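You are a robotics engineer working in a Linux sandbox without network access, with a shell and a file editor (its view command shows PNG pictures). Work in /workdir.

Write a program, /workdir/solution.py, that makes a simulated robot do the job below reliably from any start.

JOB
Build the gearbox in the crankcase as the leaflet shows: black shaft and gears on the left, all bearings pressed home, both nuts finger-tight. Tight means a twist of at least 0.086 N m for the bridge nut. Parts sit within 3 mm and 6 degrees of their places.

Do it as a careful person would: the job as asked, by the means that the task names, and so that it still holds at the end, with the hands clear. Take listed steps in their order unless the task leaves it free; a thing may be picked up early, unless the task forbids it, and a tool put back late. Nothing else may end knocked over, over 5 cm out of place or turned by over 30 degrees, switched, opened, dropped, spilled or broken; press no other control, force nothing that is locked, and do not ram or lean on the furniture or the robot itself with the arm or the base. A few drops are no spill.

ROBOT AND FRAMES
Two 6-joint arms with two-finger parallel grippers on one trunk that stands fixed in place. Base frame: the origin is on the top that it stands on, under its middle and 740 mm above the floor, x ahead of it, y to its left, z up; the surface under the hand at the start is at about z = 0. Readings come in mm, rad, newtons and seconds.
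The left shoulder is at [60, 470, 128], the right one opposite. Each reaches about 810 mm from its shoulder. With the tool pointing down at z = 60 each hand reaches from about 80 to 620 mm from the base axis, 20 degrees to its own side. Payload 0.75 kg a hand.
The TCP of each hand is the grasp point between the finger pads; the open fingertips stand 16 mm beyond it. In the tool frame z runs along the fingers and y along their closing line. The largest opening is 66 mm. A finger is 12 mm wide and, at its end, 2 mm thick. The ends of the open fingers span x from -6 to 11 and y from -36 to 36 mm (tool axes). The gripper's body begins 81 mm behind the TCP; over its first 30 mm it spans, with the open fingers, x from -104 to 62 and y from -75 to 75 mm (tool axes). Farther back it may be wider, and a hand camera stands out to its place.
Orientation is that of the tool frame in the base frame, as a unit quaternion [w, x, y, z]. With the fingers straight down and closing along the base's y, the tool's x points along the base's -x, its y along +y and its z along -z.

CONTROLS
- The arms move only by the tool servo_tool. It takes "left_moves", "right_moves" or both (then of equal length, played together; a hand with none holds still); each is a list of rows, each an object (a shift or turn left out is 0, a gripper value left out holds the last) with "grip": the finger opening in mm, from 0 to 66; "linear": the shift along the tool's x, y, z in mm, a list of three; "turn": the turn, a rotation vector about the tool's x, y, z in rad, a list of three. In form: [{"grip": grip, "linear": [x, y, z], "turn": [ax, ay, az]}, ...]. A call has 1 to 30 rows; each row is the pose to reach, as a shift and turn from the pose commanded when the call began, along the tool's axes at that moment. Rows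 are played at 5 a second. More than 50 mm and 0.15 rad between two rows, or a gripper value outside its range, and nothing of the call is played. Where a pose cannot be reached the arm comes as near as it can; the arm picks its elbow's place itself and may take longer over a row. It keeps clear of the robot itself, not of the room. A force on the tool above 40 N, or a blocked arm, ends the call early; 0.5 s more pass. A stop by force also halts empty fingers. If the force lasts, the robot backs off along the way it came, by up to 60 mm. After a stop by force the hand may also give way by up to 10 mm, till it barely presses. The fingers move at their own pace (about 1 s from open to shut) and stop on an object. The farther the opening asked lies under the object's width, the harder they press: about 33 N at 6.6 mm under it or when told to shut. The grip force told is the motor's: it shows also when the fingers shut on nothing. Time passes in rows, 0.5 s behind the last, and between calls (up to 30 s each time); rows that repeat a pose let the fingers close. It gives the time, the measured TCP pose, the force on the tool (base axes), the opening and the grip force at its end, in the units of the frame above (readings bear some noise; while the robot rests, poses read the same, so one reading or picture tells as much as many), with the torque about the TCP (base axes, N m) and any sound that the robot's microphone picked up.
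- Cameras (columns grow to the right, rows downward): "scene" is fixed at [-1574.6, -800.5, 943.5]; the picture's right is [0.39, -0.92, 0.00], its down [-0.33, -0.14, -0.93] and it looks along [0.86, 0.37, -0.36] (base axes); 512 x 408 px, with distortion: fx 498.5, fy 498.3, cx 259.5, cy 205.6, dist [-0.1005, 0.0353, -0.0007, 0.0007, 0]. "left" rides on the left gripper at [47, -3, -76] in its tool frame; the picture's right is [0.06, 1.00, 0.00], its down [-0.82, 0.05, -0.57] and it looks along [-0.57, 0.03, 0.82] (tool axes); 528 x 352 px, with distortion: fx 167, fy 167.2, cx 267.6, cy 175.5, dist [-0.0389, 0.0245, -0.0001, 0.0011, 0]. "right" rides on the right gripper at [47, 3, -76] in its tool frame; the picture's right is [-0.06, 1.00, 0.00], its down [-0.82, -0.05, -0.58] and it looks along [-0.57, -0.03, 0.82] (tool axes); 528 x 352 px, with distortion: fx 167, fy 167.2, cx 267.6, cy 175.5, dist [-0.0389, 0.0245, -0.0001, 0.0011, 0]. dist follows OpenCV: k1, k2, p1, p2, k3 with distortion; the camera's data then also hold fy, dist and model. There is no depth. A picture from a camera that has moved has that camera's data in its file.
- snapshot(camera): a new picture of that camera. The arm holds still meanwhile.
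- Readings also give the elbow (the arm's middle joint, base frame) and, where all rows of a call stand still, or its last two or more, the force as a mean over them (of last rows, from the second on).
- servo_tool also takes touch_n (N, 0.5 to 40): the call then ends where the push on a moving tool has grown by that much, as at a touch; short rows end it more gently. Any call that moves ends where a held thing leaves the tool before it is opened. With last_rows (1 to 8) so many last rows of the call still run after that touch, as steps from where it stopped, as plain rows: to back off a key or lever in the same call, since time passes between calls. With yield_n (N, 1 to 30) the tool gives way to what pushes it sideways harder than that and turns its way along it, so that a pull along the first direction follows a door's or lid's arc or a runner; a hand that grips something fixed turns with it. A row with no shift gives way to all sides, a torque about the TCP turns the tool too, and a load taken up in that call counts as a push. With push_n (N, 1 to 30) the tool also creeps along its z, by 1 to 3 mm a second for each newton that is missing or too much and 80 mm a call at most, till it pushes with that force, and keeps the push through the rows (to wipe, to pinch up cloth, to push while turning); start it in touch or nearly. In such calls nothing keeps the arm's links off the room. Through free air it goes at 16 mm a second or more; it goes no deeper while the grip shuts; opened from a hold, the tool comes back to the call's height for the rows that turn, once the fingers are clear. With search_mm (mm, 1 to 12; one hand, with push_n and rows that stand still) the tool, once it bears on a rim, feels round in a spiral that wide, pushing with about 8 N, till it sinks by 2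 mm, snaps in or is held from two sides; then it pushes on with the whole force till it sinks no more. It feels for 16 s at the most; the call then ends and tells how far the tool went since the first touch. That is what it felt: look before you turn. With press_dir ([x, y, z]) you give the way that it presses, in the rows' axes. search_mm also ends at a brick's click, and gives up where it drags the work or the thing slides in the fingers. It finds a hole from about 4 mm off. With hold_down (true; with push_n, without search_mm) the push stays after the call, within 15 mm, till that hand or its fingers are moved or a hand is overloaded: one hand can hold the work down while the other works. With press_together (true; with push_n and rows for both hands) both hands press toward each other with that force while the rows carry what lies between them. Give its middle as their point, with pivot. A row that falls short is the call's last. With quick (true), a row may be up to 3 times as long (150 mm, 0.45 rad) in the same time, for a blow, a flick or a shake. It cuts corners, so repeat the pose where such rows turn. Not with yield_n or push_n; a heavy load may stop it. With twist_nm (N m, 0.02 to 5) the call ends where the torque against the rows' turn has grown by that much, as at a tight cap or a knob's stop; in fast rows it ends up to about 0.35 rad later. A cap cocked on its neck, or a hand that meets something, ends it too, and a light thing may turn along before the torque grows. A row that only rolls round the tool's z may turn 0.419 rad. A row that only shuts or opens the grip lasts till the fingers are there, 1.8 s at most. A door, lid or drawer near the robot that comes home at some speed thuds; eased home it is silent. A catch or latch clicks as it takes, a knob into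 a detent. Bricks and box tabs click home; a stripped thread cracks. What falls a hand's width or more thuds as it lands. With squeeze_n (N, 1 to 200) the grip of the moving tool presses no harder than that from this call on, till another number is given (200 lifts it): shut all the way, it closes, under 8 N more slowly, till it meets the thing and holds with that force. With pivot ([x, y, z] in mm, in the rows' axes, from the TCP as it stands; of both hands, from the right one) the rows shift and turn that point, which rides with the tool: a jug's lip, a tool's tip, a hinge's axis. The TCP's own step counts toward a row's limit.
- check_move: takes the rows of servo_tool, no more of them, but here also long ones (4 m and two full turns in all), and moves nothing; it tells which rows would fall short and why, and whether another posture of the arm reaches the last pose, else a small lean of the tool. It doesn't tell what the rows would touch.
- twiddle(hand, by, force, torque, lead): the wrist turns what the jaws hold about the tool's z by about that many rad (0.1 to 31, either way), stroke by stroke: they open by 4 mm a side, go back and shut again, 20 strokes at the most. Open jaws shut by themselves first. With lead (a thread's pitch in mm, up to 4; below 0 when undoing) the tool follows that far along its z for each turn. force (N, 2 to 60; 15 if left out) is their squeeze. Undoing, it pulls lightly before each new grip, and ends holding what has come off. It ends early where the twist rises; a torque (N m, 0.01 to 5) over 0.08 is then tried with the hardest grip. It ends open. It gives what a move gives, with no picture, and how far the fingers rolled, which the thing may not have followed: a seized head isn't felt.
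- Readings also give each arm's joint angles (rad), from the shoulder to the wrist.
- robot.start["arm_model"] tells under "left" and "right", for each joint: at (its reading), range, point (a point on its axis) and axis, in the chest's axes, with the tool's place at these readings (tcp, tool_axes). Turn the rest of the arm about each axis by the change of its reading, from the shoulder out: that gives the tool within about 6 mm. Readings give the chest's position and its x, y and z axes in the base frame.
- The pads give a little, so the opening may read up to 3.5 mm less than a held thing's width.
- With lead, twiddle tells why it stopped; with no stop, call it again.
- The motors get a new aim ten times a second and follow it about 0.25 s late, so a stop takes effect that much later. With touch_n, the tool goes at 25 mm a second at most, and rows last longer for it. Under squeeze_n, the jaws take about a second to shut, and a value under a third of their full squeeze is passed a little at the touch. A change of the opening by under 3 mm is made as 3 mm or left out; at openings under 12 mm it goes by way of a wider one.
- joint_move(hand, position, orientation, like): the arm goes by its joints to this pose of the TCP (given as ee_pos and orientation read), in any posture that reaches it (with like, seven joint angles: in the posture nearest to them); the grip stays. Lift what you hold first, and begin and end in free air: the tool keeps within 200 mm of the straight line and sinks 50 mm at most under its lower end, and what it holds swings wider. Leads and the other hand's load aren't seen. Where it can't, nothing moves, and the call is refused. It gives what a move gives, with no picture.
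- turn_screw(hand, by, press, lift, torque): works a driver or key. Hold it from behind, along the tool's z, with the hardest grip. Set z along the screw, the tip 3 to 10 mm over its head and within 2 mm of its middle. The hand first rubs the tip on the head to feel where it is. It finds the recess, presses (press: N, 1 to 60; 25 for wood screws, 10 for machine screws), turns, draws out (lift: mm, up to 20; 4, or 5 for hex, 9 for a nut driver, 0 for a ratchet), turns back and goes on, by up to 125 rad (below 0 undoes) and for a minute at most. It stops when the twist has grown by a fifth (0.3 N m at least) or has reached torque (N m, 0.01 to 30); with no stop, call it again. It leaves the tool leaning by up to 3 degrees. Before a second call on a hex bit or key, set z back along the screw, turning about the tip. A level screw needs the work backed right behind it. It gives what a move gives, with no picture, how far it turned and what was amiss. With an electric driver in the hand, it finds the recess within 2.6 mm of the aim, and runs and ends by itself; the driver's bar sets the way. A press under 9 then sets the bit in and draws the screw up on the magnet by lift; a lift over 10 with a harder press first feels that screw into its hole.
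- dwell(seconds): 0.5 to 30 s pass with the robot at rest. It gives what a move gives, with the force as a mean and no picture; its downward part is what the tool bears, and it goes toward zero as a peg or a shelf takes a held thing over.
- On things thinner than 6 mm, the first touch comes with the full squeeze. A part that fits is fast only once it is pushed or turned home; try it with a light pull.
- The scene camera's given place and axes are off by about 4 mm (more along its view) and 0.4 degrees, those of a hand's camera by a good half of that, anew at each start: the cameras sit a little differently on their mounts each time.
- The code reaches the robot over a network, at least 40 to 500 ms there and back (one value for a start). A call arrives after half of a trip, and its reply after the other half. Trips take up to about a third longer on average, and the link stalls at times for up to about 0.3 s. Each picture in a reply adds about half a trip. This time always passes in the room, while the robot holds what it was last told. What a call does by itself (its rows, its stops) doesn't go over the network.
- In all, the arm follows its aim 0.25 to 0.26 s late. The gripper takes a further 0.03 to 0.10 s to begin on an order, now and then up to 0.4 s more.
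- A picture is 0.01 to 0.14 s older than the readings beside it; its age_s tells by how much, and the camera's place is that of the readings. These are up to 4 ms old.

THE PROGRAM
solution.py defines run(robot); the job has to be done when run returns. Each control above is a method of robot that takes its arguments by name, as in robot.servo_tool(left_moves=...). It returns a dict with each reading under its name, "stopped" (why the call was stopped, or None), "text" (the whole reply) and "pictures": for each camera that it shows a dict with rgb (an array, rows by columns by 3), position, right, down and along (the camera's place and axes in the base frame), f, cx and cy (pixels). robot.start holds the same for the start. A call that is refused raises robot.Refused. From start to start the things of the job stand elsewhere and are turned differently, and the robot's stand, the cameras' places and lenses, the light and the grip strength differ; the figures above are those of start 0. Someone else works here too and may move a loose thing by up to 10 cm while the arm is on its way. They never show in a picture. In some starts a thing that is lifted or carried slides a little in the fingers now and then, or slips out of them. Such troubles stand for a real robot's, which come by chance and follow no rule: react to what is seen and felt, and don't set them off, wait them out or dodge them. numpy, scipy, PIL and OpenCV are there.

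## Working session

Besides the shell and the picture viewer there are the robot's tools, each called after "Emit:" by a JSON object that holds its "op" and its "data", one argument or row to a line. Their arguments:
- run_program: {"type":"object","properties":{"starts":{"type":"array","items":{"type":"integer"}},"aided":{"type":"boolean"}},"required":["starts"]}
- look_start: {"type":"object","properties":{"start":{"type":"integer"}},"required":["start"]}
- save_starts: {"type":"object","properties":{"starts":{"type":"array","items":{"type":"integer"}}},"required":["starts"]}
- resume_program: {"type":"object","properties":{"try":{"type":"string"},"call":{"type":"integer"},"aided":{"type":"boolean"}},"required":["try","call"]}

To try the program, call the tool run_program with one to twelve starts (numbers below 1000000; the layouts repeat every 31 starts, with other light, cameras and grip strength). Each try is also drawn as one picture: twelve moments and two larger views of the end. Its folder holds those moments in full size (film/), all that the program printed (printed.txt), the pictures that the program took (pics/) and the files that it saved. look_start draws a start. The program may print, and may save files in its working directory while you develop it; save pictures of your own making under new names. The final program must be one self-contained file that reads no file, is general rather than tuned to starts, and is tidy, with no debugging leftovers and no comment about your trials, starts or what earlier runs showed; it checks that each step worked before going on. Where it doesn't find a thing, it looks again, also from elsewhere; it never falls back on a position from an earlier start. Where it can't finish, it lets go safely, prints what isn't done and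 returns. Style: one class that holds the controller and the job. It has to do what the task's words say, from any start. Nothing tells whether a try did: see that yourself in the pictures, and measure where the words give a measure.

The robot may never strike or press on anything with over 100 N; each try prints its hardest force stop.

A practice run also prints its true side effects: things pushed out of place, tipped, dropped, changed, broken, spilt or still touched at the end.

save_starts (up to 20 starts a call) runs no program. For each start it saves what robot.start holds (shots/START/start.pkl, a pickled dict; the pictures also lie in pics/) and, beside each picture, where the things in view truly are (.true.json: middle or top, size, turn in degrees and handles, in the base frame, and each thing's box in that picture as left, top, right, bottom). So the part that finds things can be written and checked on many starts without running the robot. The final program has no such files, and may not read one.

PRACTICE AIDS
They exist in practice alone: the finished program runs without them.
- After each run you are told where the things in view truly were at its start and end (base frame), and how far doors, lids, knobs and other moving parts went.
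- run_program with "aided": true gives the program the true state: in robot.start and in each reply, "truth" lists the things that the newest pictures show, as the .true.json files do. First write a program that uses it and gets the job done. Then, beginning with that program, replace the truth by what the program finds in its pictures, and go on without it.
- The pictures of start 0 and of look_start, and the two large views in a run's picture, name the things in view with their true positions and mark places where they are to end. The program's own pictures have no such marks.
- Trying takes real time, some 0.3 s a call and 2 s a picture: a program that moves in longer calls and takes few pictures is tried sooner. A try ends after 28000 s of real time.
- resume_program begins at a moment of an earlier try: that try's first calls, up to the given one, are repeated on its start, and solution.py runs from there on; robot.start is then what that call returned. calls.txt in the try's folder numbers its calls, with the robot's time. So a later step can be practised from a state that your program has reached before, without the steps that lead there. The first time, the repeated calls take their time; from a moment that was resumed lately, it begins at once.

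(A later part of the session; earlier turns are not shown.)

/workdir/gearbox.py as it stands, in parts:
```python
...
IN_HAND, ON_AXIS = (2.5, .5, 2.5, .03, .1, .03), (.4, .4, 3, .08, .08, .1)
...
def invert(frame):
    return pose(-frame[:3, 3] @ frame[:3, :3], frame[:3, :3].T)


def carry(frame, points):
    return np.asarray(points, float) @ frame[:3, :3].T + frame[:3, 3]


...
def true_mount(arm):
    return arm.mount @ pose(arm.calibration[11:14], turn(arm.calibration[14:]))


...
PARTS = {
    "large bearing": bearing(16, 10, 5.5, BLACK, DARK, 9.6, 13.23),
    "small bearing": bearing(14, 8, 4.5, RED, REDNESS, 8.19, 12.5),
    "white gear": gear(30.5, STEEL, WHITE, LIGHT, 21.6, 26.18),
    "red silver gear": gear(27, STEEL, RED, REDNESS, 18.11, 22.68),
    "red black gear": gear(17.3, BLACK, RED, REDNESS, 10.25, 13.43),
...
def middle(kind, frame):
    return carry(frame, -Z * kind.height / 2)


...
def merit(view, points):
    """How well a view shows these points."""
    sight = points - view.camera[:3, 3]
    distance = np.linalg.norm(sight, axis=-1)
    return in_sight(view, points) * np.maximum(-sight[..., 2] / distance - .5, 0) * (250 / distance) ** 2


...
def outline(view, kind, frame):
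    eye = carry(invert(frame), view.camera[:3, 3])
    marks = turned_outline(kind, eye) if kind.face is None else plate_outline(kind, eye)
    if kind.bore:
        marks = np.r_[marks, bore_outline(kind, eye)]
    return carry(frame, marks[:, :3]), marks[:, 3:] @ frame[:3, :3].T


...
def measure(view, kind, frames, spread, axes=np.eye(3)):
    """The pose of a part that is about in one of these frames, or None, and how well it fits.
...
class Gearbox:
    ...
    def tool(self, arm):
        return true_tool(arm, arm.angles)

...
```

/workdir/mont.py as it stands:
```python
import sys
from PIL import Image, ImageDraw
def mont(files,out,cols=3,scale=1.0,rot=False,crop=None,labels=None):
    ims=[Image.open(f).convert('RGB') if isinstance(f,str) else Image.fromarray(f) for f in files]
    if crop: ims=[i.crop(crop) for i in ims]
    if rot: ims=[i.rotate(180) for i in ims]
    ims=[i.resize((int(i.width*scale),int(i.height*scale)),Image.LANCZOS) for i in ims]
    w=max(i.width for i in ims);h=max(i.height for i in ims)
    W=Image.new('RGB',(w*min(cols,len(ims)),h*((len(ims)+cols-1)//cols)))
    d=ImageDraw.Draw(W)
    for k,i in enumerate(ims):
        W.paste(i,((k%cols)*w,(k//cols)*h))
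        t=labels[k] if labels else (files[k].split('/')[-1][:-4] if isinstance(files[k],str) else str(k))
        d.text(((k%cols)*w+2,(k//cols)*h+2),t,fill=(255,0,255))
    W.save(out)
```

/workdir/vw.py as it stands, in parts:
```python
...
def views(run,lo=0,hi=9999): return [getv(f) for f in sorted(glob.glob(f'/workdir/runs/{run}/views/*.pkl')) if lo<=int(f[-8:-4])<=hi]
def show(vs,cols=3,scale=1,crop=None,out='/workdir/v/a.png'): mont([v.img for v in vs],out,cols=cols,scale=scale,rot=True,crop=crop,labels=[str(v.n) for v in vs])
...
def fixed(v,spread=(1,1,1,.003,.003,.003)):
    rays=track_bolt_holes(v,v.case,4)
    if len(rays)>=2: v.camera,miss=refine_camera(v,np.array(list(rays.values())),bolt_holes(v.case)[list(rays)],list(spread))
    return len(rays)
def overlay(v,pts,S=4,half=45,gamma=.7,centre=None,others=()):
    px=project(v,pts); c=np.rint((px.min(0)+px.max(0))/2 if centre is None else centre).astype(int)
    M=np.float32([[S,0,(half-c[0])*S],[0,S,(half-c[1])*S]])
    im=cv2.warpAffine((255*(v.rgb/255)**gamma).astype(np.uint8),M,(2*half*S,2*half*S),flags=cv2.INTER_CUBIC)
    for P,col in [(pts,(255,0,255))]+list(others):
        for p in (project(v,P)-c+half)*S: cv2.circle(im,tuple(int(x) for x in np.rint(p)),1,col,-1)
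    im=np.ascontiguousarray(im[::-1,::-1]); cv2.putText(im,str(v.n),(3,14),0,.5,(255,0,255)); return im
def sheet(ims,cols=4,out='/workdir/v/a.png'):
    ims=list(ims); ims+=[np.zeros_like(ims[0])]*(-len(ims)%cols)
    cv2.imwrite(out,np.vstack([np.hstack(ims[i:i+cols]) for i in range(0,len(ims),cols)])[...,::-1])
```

```bash
cd /workdir; cut -c1-190 runs/043_start14/log.txt | grep -v look_at | head -90
```

```text
96 t=247 EXPLORED cpu 50 case [ 278.1 -149.7    0. ] missing ['bridge']
     small bearing [313.6 141.1   4. ] tilt 0 yaw 0
     large bearing [283.3  82.9   5. ] tilt 0 yaw -0
     red black gear [244.8  15.7   6. ] tilt 0 yaw -0
     large bearing [334.6 -19.    5. ] tilt 0 yaw -0
     blue black gear [164.  -2.   6.] tilt 0 yaw -0
     small bearing [436.3 196.7   4. ] tilt 0 yaw -0
     yellow black gear [156.4 198.1   6. ] tilt 0 yaw 0
     yellow silver gear [  90.9 -183.4    6.1] tilt 0 yaw 0
     red silver gear [ 300.5 -294.2    6. ] tilt 0 yaw -0
     blue silver gear [ 192.9 -354.7    6. ] tilt 0 yaw 0
     white gear [  94.2 -312.4    6. ] tilt 0 yaw -0
     board [407.3  70.4   8. ] tilt 0 yaw 90
     sprocket [ 411.9 -414.9    6. ] tilt 0 yaw -9
     main shaft [458.7 137.   41.5] tilt 0 yaw 0
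     output shaft [407.5  35.3  56. ] tilt 0 yaw 0
     spacer [573.3 213.3   4. ] tilt 0 yaw -0
     spacer [447.4 -29.3   4. ] tilt 0 yaw 0
     nut [ 388.1 -332.3    5. ] tilt 0 yaw 0
     nut [ 331.6 -557.6    5. ] tilt 0 yaw 0
96 STATE ('clear_fallen', 'output shaft', -21) t=247
96 t=247 BEGIN clear_fallen output shaft -21
96 t=247 OK clear_fallen output shaft -21 cpu 0 
96 STATE ('clear_fallen', 'main shaft', 21) t=247
96 t=247 BEGIN clear_fallen main shaft 21
96 t=247 OK clear_fallen main shaft 21 cpu 0 
96 STATE ('fit', 'large bearing', -21) t=247
96 t=247 BEGIN fit large bearing -21
96 t=247 take right large bearing [283.3  82.9   5. ] tilt 0 yaw -0 grip yaw 1.05 lean 0.20
104 t=284   width 30.7
107 t=291   held [ 0.3 -0.   0.4] [ 0.3 -0.3 -0.1] fix [ 0.4  0.2 -0.3]
111 t=298   sink to 4.7 of 4.6 [-0.1  1.5  2.2] [0.2 0.4]
112 t=298   held [-0.1 -0.   0. ] [ 0.1 -0.4 -0. ] fix [ 0. -0. -0.]
116 t=306   inspect (array([0. , 0.6, 1.5]), 'tilt 1')
123 t=319   push right 35 snapped True
124 t=319   inspect (array([0.1, 0.3, 0.9]), 'tilt 2')
124 t=319 OK fit large bearing -21 cpu 1 [([276.0, -171.0, 35.0], 0, -98.0)]
124 STATE ('fit', 'large bearing', 21) t=319
124 t=319 BEGIN fit large bearing 21
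124 t=319 take left large bearing [334.6 -19.    5. ] tilt 0 yaw -0 grip yaw -1.31 lean 0.70
132 t=339   width 30.8
132 t=339 put_down left large bearing [120. -90.   5.] tilt 0 yaw -99
134 t=343   held [-0.8  0.4  1. ] [-0.   1.7  0. ] fix [ 0.  0. -0.]
136 t=347   sink to 0.4 of -0.5 [-0.3  0.5  2.8] [0.5 0.4]
138 t=351 take right large bearing [120.5 -89.6   5. ] tilt 0 yaw -99 grip yaw 1.57 lean 0.00
148 t=372   width 30.7
150 t=377   held [ 0.2 -0.   0.2] [-0.2 -0.1 -0. ] fix [-0.3  0.3 -0. ]
154 t=383   sink to 4.2 of 4.2 [1.4 1.7 1.7] [ 1.2 -0.8]
155 t=383   held [ 0.  -0.  -0.1] [-0.2  0.1 -0. ] fix [-0.1  0.1  0.1]
159 t=389   inspect (array([0. , 0.2, 1.2]), 'tilt 1')
167 t=404   push right 35 snapped True
168 t=404   inspect (array([0.3, 0.1, 0.5]), 'tilt 1')
168 t=404 OK fit large bearing 21 cpu 3 [([276.0, -129.0, 35.0], 0, -21.0), ([276.0, -171.0, 35.0], 0, -98.0)]
168 STATE ('fit', 'output shaft', -21) t=404
168 t=404 BEGIN fit output shaft -21
168 t=404 take right output shaft [407.5  35.3  56. ] tilt 0 yaw 0 grip yaw 1.05 lean 0.60
178 t=422   width 16.0
181 t=429   held [0.4 0.1 2.1] [-0.  1.  0.] fix [0.  0.4 0.1]
187 t=438   sink to 1.3 of 0.5 [1.3 1.2 1.9] [ 0.9 -0.2]
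190 t=442   inspect (array([0.1, 0.2, 0. ]), 'tilt 1')
190 t=442 OK fit output shaft -21 cpu 1 [([276.0, -171.0, 80.0], 0, -179.0)]
190 STATE ('fit', 'main shaft', 21) t=442
190 t=442 BEGIN fit main shaft 21
190 t=442 take left main shaft [458.7 137.   41.5] tilt 0 yaw 0 grip yaw -0.79 lean 0.75
200 t=462   width 16.0
202 t=466   held [-1.1  0.   0.6] [ 0.1 -0.4 -0.1] fix [ 0.3 -0.5  0.1]
207 t=473   sink to 9.1 of 0.5 [ 0.1 -1.6  6.5] [ 1.3 -1.4]
210 t=477   held [-0.2  0.1 -0.8] [ 0.5  2.2 -0.5] fix [ 0.6 -0.2  0.3]
217 t=487   sink to 9.7 of 0.5 [0.3 1.1 6.8] [ 1.4 -2.2]
220 t=491   held [-1.1  0.6  2. ] [-0.3  1.1  0.3] fix [ 0.7 -0.4  0.2]
230 t=505   sink to 2.8 of 0.5 [ 1.6 -0.5  5.9] [ 1.1 -0.1]
233 t=509   held [-0.4 -0.5  0.9] [-0.3 -1.9  0.4] fix [ 0.6 -0.3  0.2]
239 t=518   sink to 10.0 of 0.5 [-1.6  4.2  8. ] [ 0.3 -1.4]
242 t=522   held [-0.6 -0.1  0.4] [-0.2  2.3  0.2] fix [ 0.5 -0.3  0.1]
251 t=534   sink to 2.4 of 0.5 [-0.1 -1.1  0.3] [ 0.5 -0.7]
254 t=538   inspect (array([ 0.2, -0. ,  0.9]), 'tilt 2')
254 t=538 OK fit main shaft 21 cpu 2 [([276.0, -129.0, 74.0], 0, 168.0)]
254 STATE ('fit', 'white gear', -21) t=538
254 t=538 BEGIN fit white gear -21
254 t=538 take right white gear [  94.2 -312.4    6. ] tilt 0 yaw -0 grip yaw 1.05 lean 0.00
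257 t=548 FAILURE the white gear is not where it was [([9.0, -287.0, 6.0], 0, -103.0)]
257 t=548 BEGIN fit white gear -21
261 t=557 take right white gear [  11.6 -288.3    6.1] tilt 0 yaw 0 grip yaw -0.52 lean 0.15
268 t=570   width 60.4
270 t=575   held [ 0.4 -0.2  0.1] [-1.6  0.2  0.2] fix [-0.1  0.1 -0.3]
285 t=596   sink to 0.8 of 0.5 [-0.5 -0.6  1.2] [ 0.4 -0.6]
286 t=596   held [ 0.8  0.3 -1.7] [ 1.7  1.6 -0.5] fix [-0.  0. -0.]
289 t=601   inspect (array([-0.1, -0.5,  3.6]), 'tilt 9')
289 t=601 FAILURE the white gear is not in its place [([276.0, -170.0, 49.0], 0, -13.0)]
289 t=601 BEGIN fit white gear -21
```

```bash
cd /workdir; cut -c1-170 runs/043_start5/log.txt | grep -v look_at | sed -n 22,200p; cat runs/043_start3/log.txt
```

```text
100 t=231 BEGIN clear_fallen output shaft -21
100 t=231 OK clear_fallen output shaft -21 cpu 0 
100 STATE ('clear_fallen', 'main shaft', 21) t=231
100 t=231 BEGIN clear_fallen main shaft 21
100 t=231 OK clear_fallen main shaft 21 cpu 0 
100 STATE ('fit', 'large bearing', -21) t=231
100 t=231 BEGIN fit large bearing -21
100 t=231 take left large bearing [270.6 193.1   5. ] tilt 0 yaw 0 grip yaw -0.79 lean 0.00
109 t=270   width 30.7
111 t=275   held [ 0.1 -0.4  0.1] [ 0.5  0.1 -0. ] fix [ 0.1 -0.1  0.1]
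116 t=281   sink to 3.9 of 3.8 [ 3.6 -6.8  9.8] [-0.3 -0. ]
117 t=281   held [-0.1 -0.   0. ] [0.  0.4 0. ] fix [ 0.2 -0.1  0.1]
122 t=293   inspect (array([ 0.4, -0. ,  1.3]), 'tilt 1')
129 t=304   push right 35 snapped True
130 t=304   inspect (array([0.1, 0.2, 0.8]), 'tilt 2')
130 t=304 OK fit large bearing -21 cpu 1 [([276.0, -21.0, 35.0], 0, -111.0)]
130 STATE ('fit', 'large bearing', 21) t=304
130 t=304 BEGIN fit large bearing 21
130 t=304 take left large bearing [208.3 147.1   5. ] tilt 0 yaw 0 grip yaw -1.31 lean 0.00
138 t=320   width 30.7
141 t=329   held [ 0.2 -0.4  0.1] [ 0.4 -0.2 -0. ] fix [-0.3 -0.2 -0.1]
146 t=335   sink to 6.8 of 3.9 [ 1.5 -2.7  5.2] [0.4 0.3]
149 t=338   held [-0.1 -0.   0.1] [0.1 0.1 0. ] fix [-0.3 -0.1 -0.2]
156 t=347   sink to 5.2 of 3.8 [0.7 0.5 9.9] [-0.6  0.5]
157 t=347   held [-0.7  0.  -0.6] [0.1 8.2 0. ] fix [-0.2 -0.  -0.1]
160 t=351   held [ 0.  -0.  -0.1] [ 0.   0.6 -0. ] fix [-0.5  0.1 -0.2]
164 t=356   sink to 7.7 of 5.7 [ 2.7 -4.4 11.5] [0.4 1.5]
167 t=359   held [-0.2 -0.1 -0.2] [-1.2 -0.5  0.2] fix [-0.2 -0.1 -0.1]
172 t=365   sink to 7.3 of 5.7 [ 3.4 -8.8  0.6] [ 0.6 -0.2]
173 t=365   held [-0. -0.  0.] [-0.2 -0.2  0. ] fix [-0.3 -0.2 -0.1]
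177 t=370   inspect (array([0.3, 0.3, 1.4]), 'tilt 1')
184 t=382   push left 35 snapped True
185 t=382   inspect (array([0.2, 0.1, 0.3]), 'tilt 2')
185 t=382 OK fit large bearing 21 cpu 2 [([276.0, 21.0, 35.0], 0, 78.0), ([276.0, -21.0, 35.0], 0, -111.0)]
185 STATE ('fit', 'output shaft', -21) t=382
185 t=382 BEGIN fit output shaft -21
185 t=382 take left output shaft [456.4  83.   56. ] tilt 0 yaw -0 grip yaw -0.79 lean 0.45
196 t=401   width 16.1
198 t=404   held [-0.4 -0.2 -0.7] [ 0.1  0.6 -0.1] fix [0.1 0.1 0.1]
203 t=411   sink to 9.9 of 0.5 [ 0.5 -0.5  6.8] [ 1.9 -3.7]
206 t=414   held [-0.1 -0.   1.6] [-0.   1.3  0. ] fix [ 0.2  0.2 -0.1]
211 t=420   sink to 8.4 of 0.5 [-0.9  2.8  5.9] [0.7 0.5]
214 t=424   held [0.5 0.1 1.6] [-0.  -0.8  0. ] fix [ 0.4  0.1 -0.2]
220 t=431   sink to 6.7 of 0.5 [ 0.6 -4.1  9.7] [ 1.7 -1.9]
223 t=434   held [-1.8 -0.2  0.6] [-0.2  3.1  0.1] fix [ 0.2 -0.   0.2]
230 t=443   sink to 6.4 of 0.5 [ 0.4 -0.2  7.5] [ 0.6 -1.8]
233 t=447   held [-1.6 -0.1  0.1] [ 0.   2.6 -0. ] fix [0.3 0.3 0.1]
239 t=454   sink to 6.3 of 0.5 [ 0.2 -0.2  6.8] [ 0.9 -2. ]
242 t=458   held [-0.9 -0.1  0.6] [-0.1  1.5  0.1] fix [0.3 0.1 0. ]
248 t=465   sink to 7.8 of 0.5 [ 1.2 -0.7  7.7] [ 0.2 -0.9]
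251 t=469   held [-0.9 -0.1  0.3] [-0.1  0.8  0. ] fix [0.2 0.1 0. ]
257 t=476   sink to 8.2 of 0.5 [ 1.2 -2.8  7. ] [ 1.3 -2.2]
260 t=480   held [-0.2  0.   0.1] [ 0.   0.2 -0. ] fix [0.3 0.3 0.2]
267 t=488   sink to -0.4 of 0.5 [ 0.6 -3.   2.7] [-0.9 -1.1]
270 t=493   inspect (array([ 0.2,  0.1, -0.2]), 'tilt 1')
270 t=493 OK fit output shaft -21 cpu 3 [([276.0, -21.0, 80.0], 0, -96.0)]
270 STATE ('fit', 'main shaft', 21) t=493
270 t=493 BEGIN fit main shaft 21
270 t=493 take left main shaft [383.5 160.6  41.5] tilt 0 yaw -0 grip yaw -1.31 lean 0.30
279 t=508   width 16.1
281 t=510   held [-0.4 -0.1 -0.2] [ 0.1 -0.9 -0. ] fix [-0.   0.1 -0. ]
286 t=517   sink to 9.0 of 0.5 [-0.3 -2.   7.5] [-0.7 -1.3]
289 t=520   held [-0.9 -0.   0.5] [ 0.  1. -0.] fix [0.3 0.1 0. ]
294 t=526   sink to 9.0 of 0.5 [ 0.1 -0.3  8.6] [-0.  -1.2]
297 t=529   held [-1.  -0.1  0.7] [ 0.   0.9 -0. ] fix [0.3 0.2 0.1]
303 t=537   sink to 8.3 of 0.5 [-0.1  1.2  8.2] [ 1.5 -1.2]
306 t=540   held [-1.  -0.   0.4] [-0.1  2.   0. ] fix [ 0.4 -0.   0.1]
313 t=549   sink to 8.1 of 0.5 [-2.4  3.5  1.1] [-0.  -1.8]
316 t=552   held [-0.  -0.1  0.2] [-0.1 -0.4  0. ] fix [ 0.2  0.1 -0. ]
323 t=560   sink to -0.1 of 0.5 [-1.2  1.8  0.2] [-0.2 -0.1]
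326 t=564   inspect (array([ 0. , -0.2, -0.4]), 'tilt 1')
326 t=564 OK fit main shaft 21 cpu 1 [([276.0, 21.0, 73.0], 0, 70.0)]
326 STATE ('fit', 'white gear', -21) t=564
326 t=564 BEGIN fit white gear -21
326 t=564 take right white gear [ 209.4 -307.1    6. ] tilt 0 yaw 0 grip yaw 0.26 lean 0.30
334 t=579   width 60.5
336 t=583   held [ 0.5  0.7 -0.4] [-0.2 -0.5  0.1] fix [-0.   0.3 -0.5]
352 t=602   sink to 1.4 of 0.5 [-0.5  0.7  1.7] [-0.2  0. ]
353 t=602   held [ 0.4 -0.1 -3.4] [ 1.  -6.3 -0.3] fix [ 0. -0. -0.]
356 t=607   inspect (array([ 0.4, -0.5, -1.1]), 'tilt 8')
356 t=607 OK fit white gear -21 cpu 1 [([276.0, -20.0, 49.0], 0, 140.0)]
356 STATE ('fit', 'red silver gear', -21) t=607
356 t=607 BEGIN fit red silver gear -21
356 t=607 take right red silver gear [398.1 -54.    6. ] tilt 0 yaw -0 grip yaw 1.83 lean 0.30
363 t=620   width 53.3
365 t=624   held [ 0.3  0.5 -0. ] [ 0.1  0.  -0. ] fix [-0.1  0.2 -0.3]
380 t=641   sink to 0.4 of 0.5 [1.3 1.1 1.4] [-0.2  0.1]
381 t=641   held [-0.  0. -0.] [-0.2 -0.4  0. ] fix [ 0. -0. -0.]
384 t=646   inspect (array([ 0.3,  0.3, -0.3]), 'tilt 1')
384 t=646 OK fit red silver gear -21 cpu 1 [([276.0, -20.0, 61.0], 0, 172.0)]
384 STATE ('fit', 'red black gear', 21) t=646
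384 t=646 BEGIN fit red black gear 21
384 t=646 take left red black gear [137.1 223.7   6. ] tilt 0 yaw 0 grip yaw -1.83 lean 0.15
393 t=664   width 33.2
395 t=667   held [ 0.5 -0.4  0.2] [ 0.1 -0.5 -0. ] fix [ 0.2 -0.   0. ]
408 t=682   sink to 1.2 of 0.5 [-0.5 -0.8  2.7] [-0.2  0. ]
409 t=682   held [-0.1 -0.  -0.2] [-0.6 -1.1  0.1] fix [ 0.  0. -0.]
412 t=687   inspect (array([ 0.5, -0.1,  0.5]), 'tilt 1')
412 t=687 OK fit red black gear 21 cpu 1 [([276.0, 21.0, 61.0], 0, 109.0)]
412 STATE ('fit', 'yellow silver gear', -21) t=687
412 t=687 BEGIN fit yellow silver gear -21
412 t=687 take right yellow silver gear [ 179.3 -192.6    6.1] tilt 0 yaw -0 grip yaw 1.31 lean 0.30
421 t=704   width 48.0
423 t=707   held [ 0.4  0.5 -0.8] [ 0.1  0.2 -0. ] fix [ 0.   0.3 -0.4]
436 t=723   sink to 1.1 of 0.5 [-1.4 -0.5  7.4] [-0.4 -0.2]
437 t=723   held [-0.3 -0.   0.3] [ 0.1 -0.2 -0. ] fix [-0. -0. -0.]
440 t=728   inspect (array([0.2, 0. , 0.3]), 'tilt 0')
440 t=728 OK fit yellow silver gear -21 cpu 1 [([276.0, -20.0, 73.0], 0, 149.0)]
440 STATE ('fit', 'yellow black gear', 21) t=728
440 t=728 BEGIN fit yellow black gear 21
440 t=728 take left yellow black gear [205.7 370.6   6. ] tilt 0 yaw 0 grip yaw 1.83 lean 0.30
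448 t=745   width 38.8
451 t=753   held [-0.9 -0.5  1. ] [-0.3 -0.4  0.1] fix [-0.1 -0.   0.3]
463 t=767   sink to -0.2 of 0.5 [ 1.4 -2.   2.5] [-0.1  0.6]
464 t=767   held [-0.1 -0.  -0.2] [-0.1 -1.   0. ] fix [0.3 0.1 0.1]
467 t=772   inspect (array([ 0.3,  0.1, -0.2]), 'tilt 1')
467 t=772 OK fit yellow black gear 21 cpu 1 [([276.0, 21.0, 73.0], 0, -106.0)]
467 STATE ('fit', 'blue silver gear', -21) t=772
467 t=772 BEGIN fit blue silver gear -21
477 t=793 take right blue silver gear [  44.3 -175.     6. ] tilt 0 yaw 0 grip yaw 1.05 lean 0.15
485 t=810   width 42.5
487 t=814   held [ 0.7  0.4 -0.5] [ 0.1  0.4 -0. ] fix [ 0.2 -0.  -0. ]
499 t=828   sink to 0.4 of 0.5 [-0.4  0.2  7.1] [-0.5 -0.2]
500 t=828   held [-0.3 -0.   0.3] [ 0.  -1.3 -0. ] fix [ 0. -0. -0.]
503 t=833   inspect (array([ 0.2,  0.1, -0. ]), 'tilt 1')
503 t=833 OK fit blue silver gear -21 cpu 2 [([276.0, -21.0, 85.0], 0, -56.0)]
503 STATE ('fit', 'blue black gear', 21) t=833
503 t=833 BEGIN fit blue black gear 21
503 t=833 take left blue black gear [104.9  91.5   6. ] tilt 0 yaw 0 grip yaw -1.57 lean 0.30
512 t=852   width 44.6
514 t=855   held [ 0.3 -0.3 -0.2] [ 0.3  0.  -0.1] fix [ 0.2 -0.   0.1]
524 t=867   sink to -0.0 of 0.5 [-0.2 -1.8  4.7] [-0.3  0.4]
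525 t=867   held [-0.  0. -0.] [-0.  -0.5  0. ] fix [ 0.2  0.  -0. ]
528 t=871   inspect (array([0.4, 0.1, 0.1]), 'tilt 0')
528 t=871 OK fit blue black gear 21 cpu 1 [([276.0, 21.0, 85.0], 0, -133.0)]
528 STATE ('fit', 'spacer', -21) t=871
528 t=871 BEGIN fit spacer -21
528 t=871 take left spacer [398.8 212.6   4. ] tilt 0 yaw 0 grip yaw -1.05 lean 0.15
535 t=884   width 22.9
537 t=888   held [ 0.6 -0.4  0.6] [ 0.3 -3.9 -0. ] fix [ 0.  -0.  -0.2]
545 t=898   sink to 6.3 of 0.5 [ 1.6 -3.6  9. ] [ 0.6 -1.2]
548 t=901   held [-0.2 -0.1  0.1] [ 0.   1.6 -0. ] fix [-0.1  0.1  0.2]
558 t=913   sink to 1.8 of 0.5 [  3.3 -10.8   6. ] [-1.  -0.4]
561 t=917   inspect None
561 t=917 FAILURE the spacer is not in its place [([276.0, -21.0, 97.0], 6, 97.0)]
561 t=917 BEGIN fit spacer -21
685 t=1210 take left spacer [239.1 499.    4. ] tilt 0 yaw 0 grip yaw -2.09 lean 0.15
693 t=1225   width 22.6
695 t=1230   held [ 1.4 -0.5  0.4] [ 0.3 -2.5 -0. ] fix [-0.2  0.   0.2]
705 t=1242   sink to 8.4 of 0.5 [ 2.6 -8.6 11.4] [-0.7 -1.3]
708 t=1245   held [0.4 0.  0.2] [-0.1 -4.6  0. ] fix [ 0.1  0.  -0. ]
716 t=1255   sink to 8.1 of 0.5 [-0.3 -2.   8. ] [-0.1 -0.4]
717 t=1256   travel FAILED left [280.2 -23.4 160.1] [-5.7 11.9 -2. ]
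717 t=1256 FAILURE the way of the spacer is blocked [([277.0, -20.0, 107.0], 1, 90.0), ([276.0, -21.0, 95.0], 0, 97.0)]
717 t=1256 put_down left spacer [150.   0.   4.] tilt 0 yaw -101
719 t=1260   held [-2.3 -0.   1.6] [  0.2 -14.3  -0. ] fix [ 0.  0. -0.]
721 t=1264   sink to -0.2 of -0.5 [-0.5  3.   4.6] [-0.2  0.3]
723 t=1268 BEGIN fit spacer -21
847 t=1562 take right spacer [149.8   0.3   4. ] tilt 0 yaw -101 grip yaw -2.09 lean 0.00
856 t=1581   width 22.9
858 t=1585   held [0.5 0.2 1.2] [-0.  -4.5 -0. ] fix [ 0.3  0.  -0. ]
864 t=1593   sink to 7.9 of 0.5 [0.9 3.5 6.3] [0.2 1.4]
867 t=1596   held [-0.2  0.2  0.8] [-0.2 -3.1 -0. ] fix [-0.2  0.  -0.4]
876 t=1607   sink to 8.0 of 0.5 [2.2 4.3 6.7] [0.7 1.4]
877 t=1609   travel FAILED right [280.  -14.6 159.7] [ -4.9 -10.7  -1.4]
877 t=1609 FAILURE the way of the spacer is blocked [([277.0, -21.0, 114.0], 6, 26.0), ([276.0, -21.0, 96.0], 0, 90.0)]
877 t=1609 put_down right spacer [ 120. -210.    4.] tilt 0 yaw -103
879 t=1614   held [ 0.1  0.2 -0. ] [ 0.1 -3.9  0. ] fix [ 0. -0. -0.]
881 t=1618   sink to 0.2 of -0.5 [-0.1  1.   6.5] [1.1 1.9]
883 t=1621 BEGIN fit spacer -21
883 t=1621 take right spacer [ 121.1 -208.2    4. ] tilt 0 yaw -103 grip yaw -3.14 lean 0.00
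891 t=1632   width 22.9
893 t=1635   held [ 0.8 -0.1  0.6] [ 0.7 -4.  -0. ] fix [ 0.2  0.  -0.1]
900 t=1644   sink to 8.9 of 0.5 [0.7 0.9 6.1] [0.2 1.1]
903 t=1647   held [-0.   0.2  0.7] [ 0.3 -2.5  0. ] fix [ 0.2  0.  -0.3]
910 t=1656   sink to 7.6 of 0.5 [2.6 6.4 8.8] [1.  0.3]
911 t=1658   travel FAILED right [280.5 -13.6 159.7] [-1.5 -3.3 -3.3]
911 t=1658 FAILURE the way of the spacer is blocked [([279.0, -21.0, 114.0], 3, 25.0), ([276.0, -20.0, 96.0], 0, 90.0)]
911 t=1658 put_down right spacer [ 120. -210.    4.] tilt 0 yaw -103
74 t=160 END
74 STATE end t=160
```

```bash
cd /workdir; cat > t.py <<'EOF'
from vw import *
vs=views('043_start3'); print([(v.n,v.side) for v in vs]); print(vs[-1].case[:3,3])
show([v for v in vs if v.side=='right'][:12],cols=4,scale=.72)
EOF
python3 t.py
```

```text
[(4, 'left'), (6, 'left'), (8, 'left'), (10, 'left'), (12, 'left'), (14, 'left'), (16, 'left'), (18, 'left'), (20, 'left'), (22, 'left'), (24, 'left'), (26, 'left'), (28, 'left'), (30, 'left'), (32, 'left'), (34, 'left'), (37, 'left'), (39, 'left'), (43, 'right'), (45, 'right'), (47, 'right'), (49, 'right'), (51, 'right'), (53, 'right'), (55, 'right'), (57, 'right'), (59, 'right'), (61, 'right'), (63, 'right'), (65, 'right'), (67, 'right'), (69, 'right'), (71, 'right')]
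[272.6  142.95   0.  ]
```

View /workdir/v/a.png

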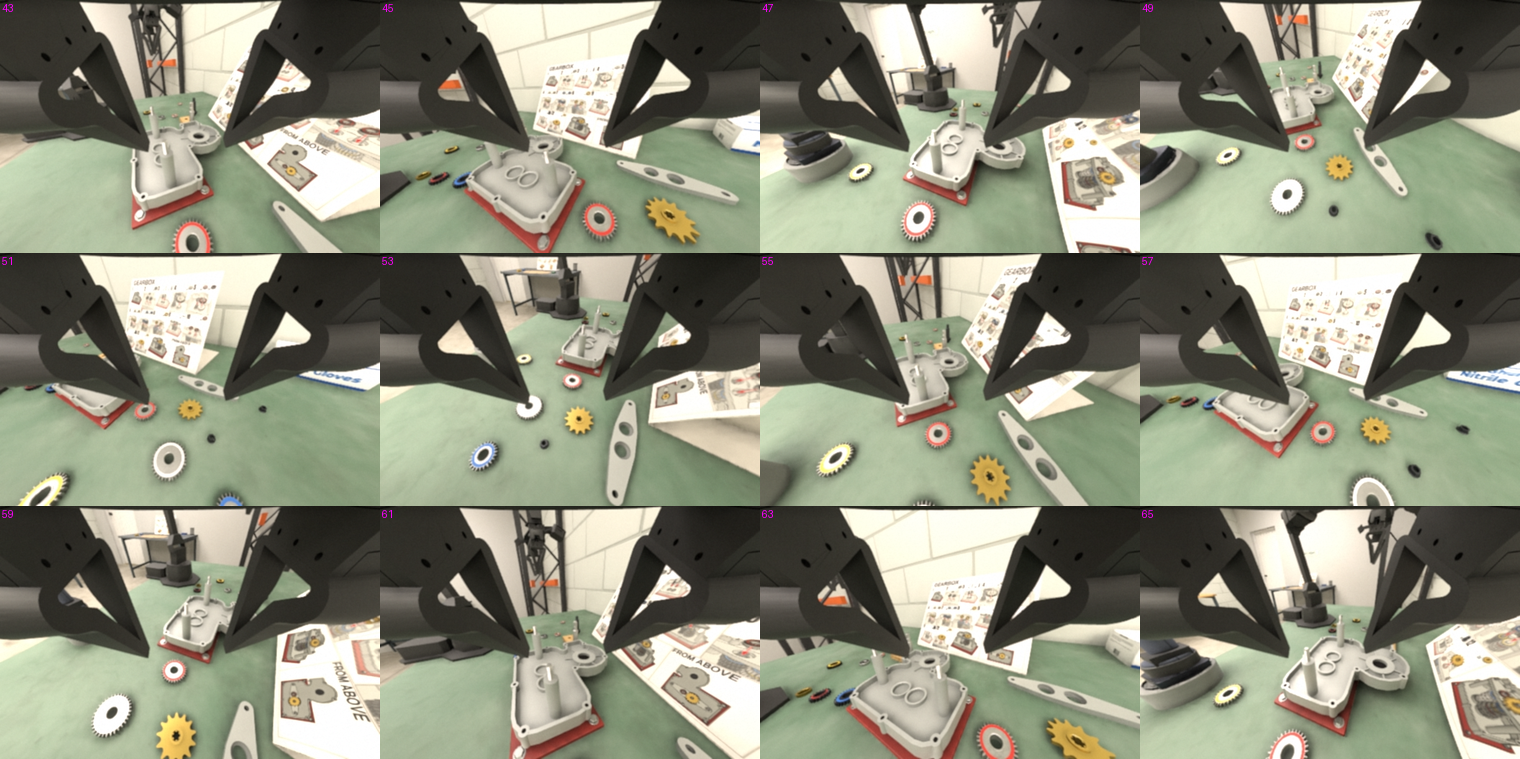

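```bash
cd /workdir; cut -c1-170 runs/043_start2/log.txt | head -90 | grep -v "FAILURE the main\|BEGIN clear"; cat > t.py <<'EOF'
from vw import *
from off import fdesc
vs=views('043_start2'); 
p=np.array([565,411,40.])
best=sorted([v for v in vs if v.n<100],key=lambda v:-merit(v,p))[:3]
v14=[v for v in views('043_start14',284,290)]
v5=[v for v in views('043_start5',537,561)]
show(best+v14+v5,cols=3,scale=.95)
EOF
python3 t.py
```

```text
96 t=216 EXPLORED cpu 59 case [272.5 145.2   0. ] missing []
     blue black gear [174.2 163.7   6. ] tilt 0 yaw 0
     large bearing [331.2 323.2   5. ] tilt 0 yaw 0
     yellow silver gear [122.2 -20.6   6. ] tilt 0 yaw 0
     red black gear [171.  324.1   6. ] tilt 0 yaw 0
     red silver gear [328.7  -7.7   6. ] tilt 0 yaw 0
     small bearing [317.5 410.7   4. ] tilt 0 yaw -0
     large bearing [251.9 307.8   5. ] tilt 0 yaw -0
     white gear [ 225.9 -134.1    6. ] tilt 0 yaw -0
     yellow black gear [111.3 334.9   6. ] tilt 0 yaw -0
     small bearing [387.6 586.4   4. ] tilt 0 yaw -0
     blue silver gear [ 245.1 -244.     6. ] tilt 0 yaw -0
     board [412.2 357.9   8. ] tilt 0 yaw 90
     bridge [ 432.6 -212.     5. ] tilt 0 yaw 38
     sprocket [ 131.9 -263.     6. ] tilt 0 yaw -4
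     main shaft [592.2 404.8  11.6] tilt 95 yaw 14
     output shaft [412.5 323.7  56. ] tilt 0 yaw 0
     spacer [414.  457.7   4. ] tilt 0 yaw -0
     spacer [362.8 463.6   4. ] tilt 0 yaw 0
     nut [ 319.1 -186.2    5. ] tilt 0 yaw 0
     nut [ 325.2 -350.5    5. ] tilt 0 yaw 0
96 STATE ('clear_fallen', 'output shaft', -21) t=216
96 t=216 OK clear_fallen output shaft -21 cpu 0 
96 STATE ('clear_fallen', 'main shaft', 21) t=216
96 STATE ('fit', 'large bearing', -21) t=216
96 t=216 BEGIN fit large bearing -21
96 t=216 take left large bearing [331.2 323.2   5. ] tilt 0 yaw 0 grip yaw -0.52 lean 0.00
106 t=264   width 30.5
108 t=267   held [-0.4  0.4  0.5] [ 0.5 -0.9  0. ] fix [ 0.1 -0.2  0.2]
114 t=274   sink to 3.9 of 3.0 [ 1.8 -1.2  2.9] [0.7 0.1]
115 t=274   held [ 0.1  0.  -0.3] [-0.   0.4  0. ] fix [ 0.4 -0.2  0.4]
119 t=278   inspect (array([ 0.1, -0.1,  1.6]), 'tilt 2')
127 t=290   push left 35 snapped True
128 t=290   inspect (array([ 0.3, -0.2,  0.2]), 'tilt 0')
128 t=290 OK fit large bearing -21 cpu 1 [([253.0, 312.0, 5.0], 0, 114.0), ([276.0, 129.0, 35.0], 0, 151.0)]
128 STATE ('fit', 'large bearing', 21) t=290
128 t=290 BEGIN fit large bearing 21
128 t=290 take left large bearing [251.9 307.8   5. ] tilt 0 yaw -0 grip yaw 1.05 lean 0.00
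136 t=305   width 30.7
138 t=309   held [0.4 0.4 0.5] [-0.3 -0.4  0. ] fix [-0.2 -0.1  0. ]
143 t=314   sink to 2.9 of 2.6 [-0.1 -0.8  7.3] [ 0.6 -0.5]
144 t=314   held [0.1 0.  0. ] [ 0.3 -1.   0. ] fix [-0.1 -0.4  0.4]
148 t=320   inspect (array([0.4, 0.1, 1.6]), 'tilt 1')
155 t=330   push left 35 snapped True
156 t=330   inspect (array([0.2, 0.2, 0.1]), 'tilt 1')
156 t=330 OK fit large bearing 21 cpu 1 [([276.0, 171.0, 35.0], 0, 142.0), ([276.0, 129.0, 35.0], 0, 151.0)]
156 STATE ('fit', 'output shaft', -21) t=330
156 t=330 BEGIN fit output shaft -21
156 t=330 take left output shaft [412.5 323.7  56. ] tilt 0 yaw 0 grip yaw -0.79 lean 0.15
168 t=349   width 16.1
170 t=352   held [0.  0.  1.2] [-0.5 -0.3  0.1] fix [ 0.1 -0.2  0.1]
176 t=359   sink to 2.0 of 0.5 [-0.6 -0.7  1.6] [ 0.8 -0.2]
179 t=363   inspect (array([ 0.4,  0.2, -0.7]), 'tilt 0')
179 t=363 OK fit output shaft -21 cpu 1 [([276.0, 129.0, 80.0], 0, -119.0)]
179 STATE ('fit', 'main shaft', 21) t=363
179 t=363 BEGIN fit main shaft 21
179 t=363 BEGIN fit main shaft 21
179 t=363 BEGIN fit main shaft 21
179 t=363 BEGIN fit main shaft 21
179 t=363 BEGIN fit main shaft 21
179 t=363 BEGIN fit main shaft 21
179 t=363 BEGIN fit main shaft 21
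179 t=363 BEGIN fit main shaft 21
181 t=372 END
181 STATE end t=372
```

View /workdir/v/a.png

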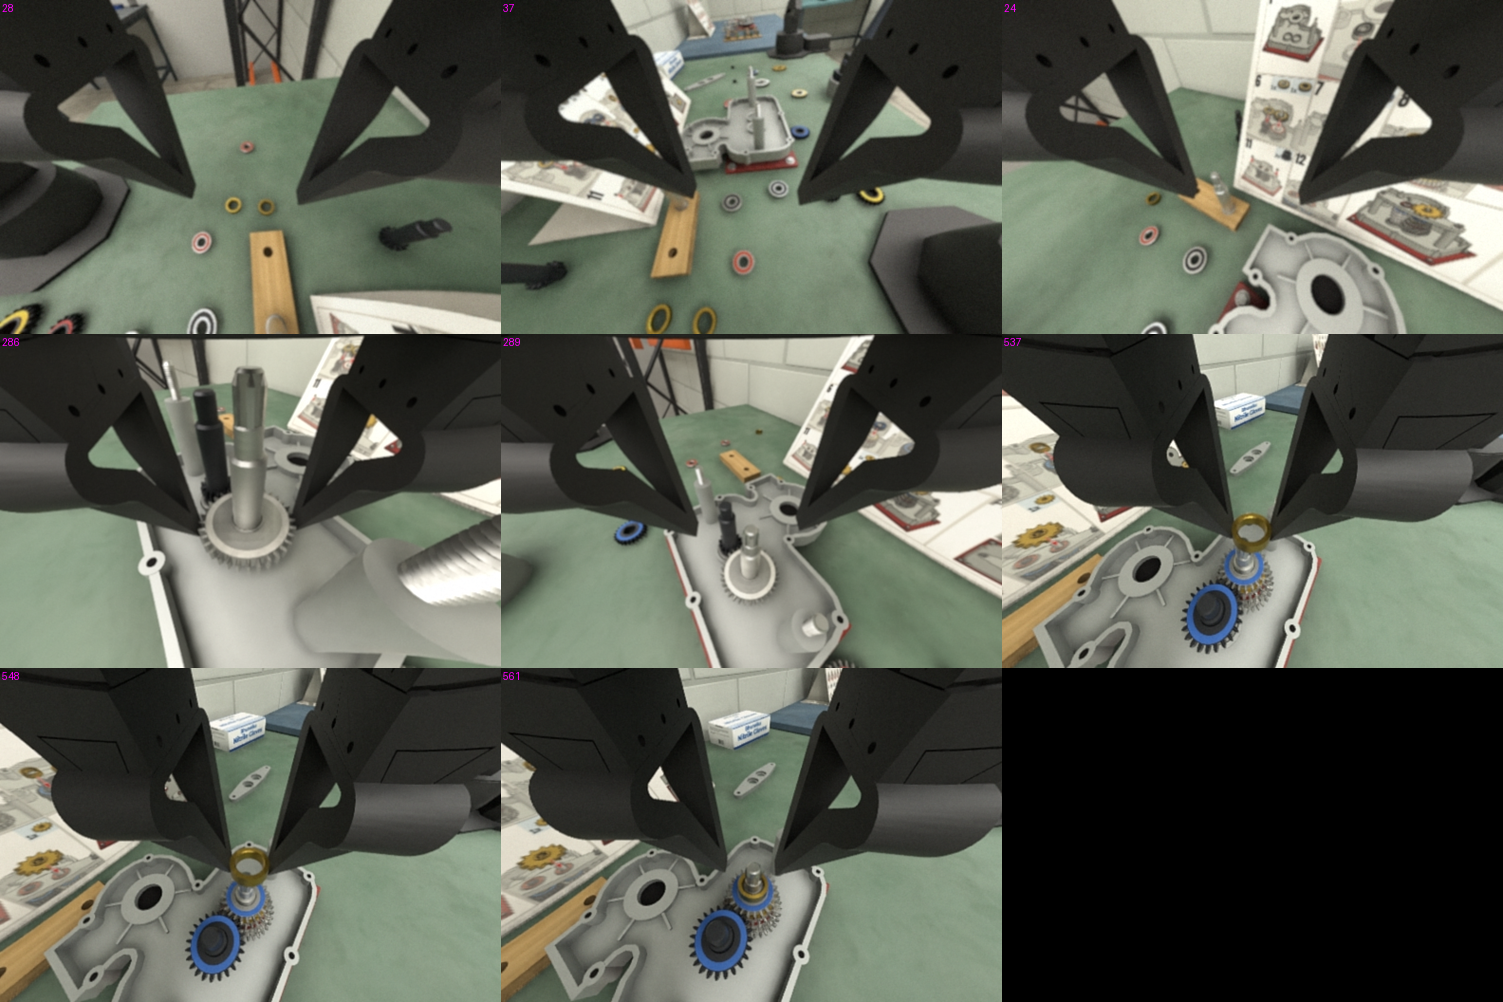

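```bash
cd /workdir; cat > t.py <<'EOF'
from vw import *
ims=[]
for run,lo,hi,name,y0 in (('043_start5',197,267,'output shaft',0),('043_start5',280,322,'main shaft',0),('043_start14',200,250,'main shaft',-150),('043_start14',180,186,'output shaft',-150),('043_start2',169,175,'output shaft',150)):
  for i,v in enumerate(views(run,lo,hi)):
    k=PARTS[name]; fixed(v); tool=v.camera@invert(true_mount(v.arm))
    f0=tool@v.arm.held; f,sh=measure(v,k,[f0],IN_HAND,tool[:3,:3])
    t=[t for t in v.truth if name in t['name']]
    loc=lambda p:carry(invert(v.case),p)+(276.2,y0,0)
    if f is None: print(v.n,'none'); continue
    print(run,v.n,'prior mid',loc(middle(k,f0)).round(1),'fit',loc(middle(k,f)).round(1),'foot',loc(carry(f,-Z*k.height)).round(1),'tilt %.1f share %.2f'%(np.degrees(np.arccos(f[2,2])),sh),'| true',[(x['centre'],x['tilt'],x['foot_top_z']) for x in t],'eye',(v.camera[:3,3]-carry(f,-Z*k.height)).round(0))
    if i in(0,): ims.append(overlay(v,outline(v,k,f)[0],S=2,half=95))
sheet(ims[:4])
EOF
python3 t.py
```

```text
043_start5 198 prior mid [274.  -19.9 109. ] fit [273.5 -19.7 109.8] foot [274.  -19.   61.3] tilt 0.9 share 0.82 | true [([273.0, -19.0, 109.0], 1, [60.0, 157.0])] eye [-42.  67. 116.]
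043_start5 206 prior mid [276.5 -19.5 111.1] fit [276.3 -19.2 109.7] foot [275.6 -18.7  61.3] tilt 1.1 share 0.86 | true [([276.0, -19.0, 110.0], 1, [61.0, 159.0])] eye [-40.  68. 116.]
043_start5 214 prior mid [276.8 -20.4 108.8] fit [277.4 -21.2 107.2] foot [277.9 -21.4  58.7] tilt 0.7 share 0.87 | true [([276.0, -20.0, 109.0], 1, [60.0, 158.0])] eye [-44.  69. 117.]
043_start5 223 prior mid [276.6 -20.  112.6] fit [276.2 -19.4 112.9] foot [275.3 -17.2  64.5] tilt 2.8 share 0.79 | true [([275.0, -19.0, 115.0], 4, [65.0, 164.0])] eye [-41.  67. 117.]
043_start5 233 prior mid [275.8 -20.  110.3] fit [275.3 -19.4 111.1] foot [274.5 -17.4  62.6] tilt 2.5 share 0.85 | true [([275.0, -19.0, 112.0], 3, [63.0, 161.0])] eye [-42.  69. 112.]
043_start5 242 prior mid [276.3 -21.9 110.8] fit [276.3 -21.8 110.8] foot [275.8 -20.6  62.3] tilt 1.5 share 0.87 | true [([275.0, -21.0, 112.0], 2, [63.0, 161.0])] eye [-43.  72. 108.]
043_start5 251 prior mid [272.9 -21.1 111.5] fit [273.  -21.3 111.7] foot [272.8 -20.7  63.2] tilt 0.8 share 0.88 | true [([272.0, -20.0, 112.0], 1, [64.0, 161.0])] eye [-45.  74. 106.]
043_start5 260 prior mid [275.  -20.3 112.1] fit [275.  -20.3 112.1] foot [274.9 -20.3  63.6] tilt 0.2 share 0.90 | true [([274.0, -19.0, 113.0], 0, [64.0, 161.0])] eye [-45.  76. 104.]
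043_start5 281 prior mid [272.3  19.8 102.3] fit [272.4  18.7 102.6] foot [272.8  18.4  61.1] tilt 0.7 share 0.72 | true [([272.0, 20.0, 102.0], 1, [60.0, 144.0])] eye [-20.  64. 121.]
043_start5 289 prior mid [274.5  21.3 102.4] fit [274.5  21.  102.1] foot [274.6  21.8  60.7] tilt 1.1 share 0.76 | true [([274.0, 23.0, 102.0], 3, [60.0, 145.0])] eye [-19.  63. 122.]
043_start5 297 prior mid [276.3  20.3 104. ] fit [276.3  19.8 103.6] foot [276.3  20.3  62.1] tilt 0.7 share 0.71 | true [([276.0, 22.0, 104.0], 2, [62.0, 146.0])] eye [-20.  65. 121.]
043_start5 306 prior mid [276.5  20.8  99.8] fit [276.5  21.2  99.8] foot [276.   23.1  58.4] tilt 2.7 share 0.71 | true [([276.0, 23.0, 100.0], 3, [58.0, 143.0])] eye [-19.  64. 121.]
043_start5 316 prior mid [276.9  19.8 103.2] fit [277.   19.4 103. ] foot [277.3  19.2  61.5] tilt 0.6 share 0.71 | true [([276.0, 22.0, 104.0], 1, [62.0, 145.0])] eye [-21.  70. 118.]
043_start14 202 prior mid [ 270.2 -128.5  101. ] fit [ 270.  -130.   101.2] foot [ 270.3 -129.7   59.7] tilt 0.5 share 0.64 | true [([270.0, -128.0, 102.0], 1, [60.0, 144.0])] eye [ 0. 92. 84.]
043_start14 210 prior mid [ 278.7 -128.   100.7] fit [ 278.2 -126.   101.5] foot [ 277.5 -124.5   60.1] tilt 2.2 share 0.61 | true [([278.0, -126.0, 101.0], 1, [59.0, 143.0])] eye [ 0. 90. 82.]
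043_start14 220 prior mid [ 275.2 -128.2   97.8] fit [ 276.  -129.7   97.2] foot [ 276.1 -129.    55.7] tilt 1.0 share 0.55 | true [([275.0, -128.0, 97.0], 0, [56.0, 139.0])] eye [-2. 93. 80.]
043_start14 233 prior mid [ 276.  -127.5  117.1] fit [ 275.9 -129.9  116.8] foot [ 276.4 -132.    75.3] tilt 3.0 share 0.63 | true [([275.0, -126.0, 117.0], 6, [74.0, 161.0])] eye [ -3. 100.  76.]
043_start14 242 prior mid [ 275.2 -128.5   93.3] fit [ 275.3 -127.5   93.5] foot [ 275.2 -125.3   52. ] tilt 2.9 share 0.59 | true [([275.0, -125.0, 94.0], 2, [52.0, 136.0])] eye [-1. 92. 82.]
043_start14 181 prior mid [ 276.7 -170.3  114.2] fit [ 276.8 -170.1  112.2] foot [ 276.7 -168.8   63.7] tilt 1.6 share 0.83 | true [([275.0, -169.0, 113.0], 1, [64.0, 161.0])] eye [-80.  46. 105.]
043_start2 170 prior mid [277.3 131.  108.5] fit [277.9 130.7 107.3] foot [278.9 131.3  58.8] tilt 1.4 share 0.89 | true [([277.0, 131.0, 107.0], 2, [59.0, 156.0])] eye [-20.  53. 137.]
```

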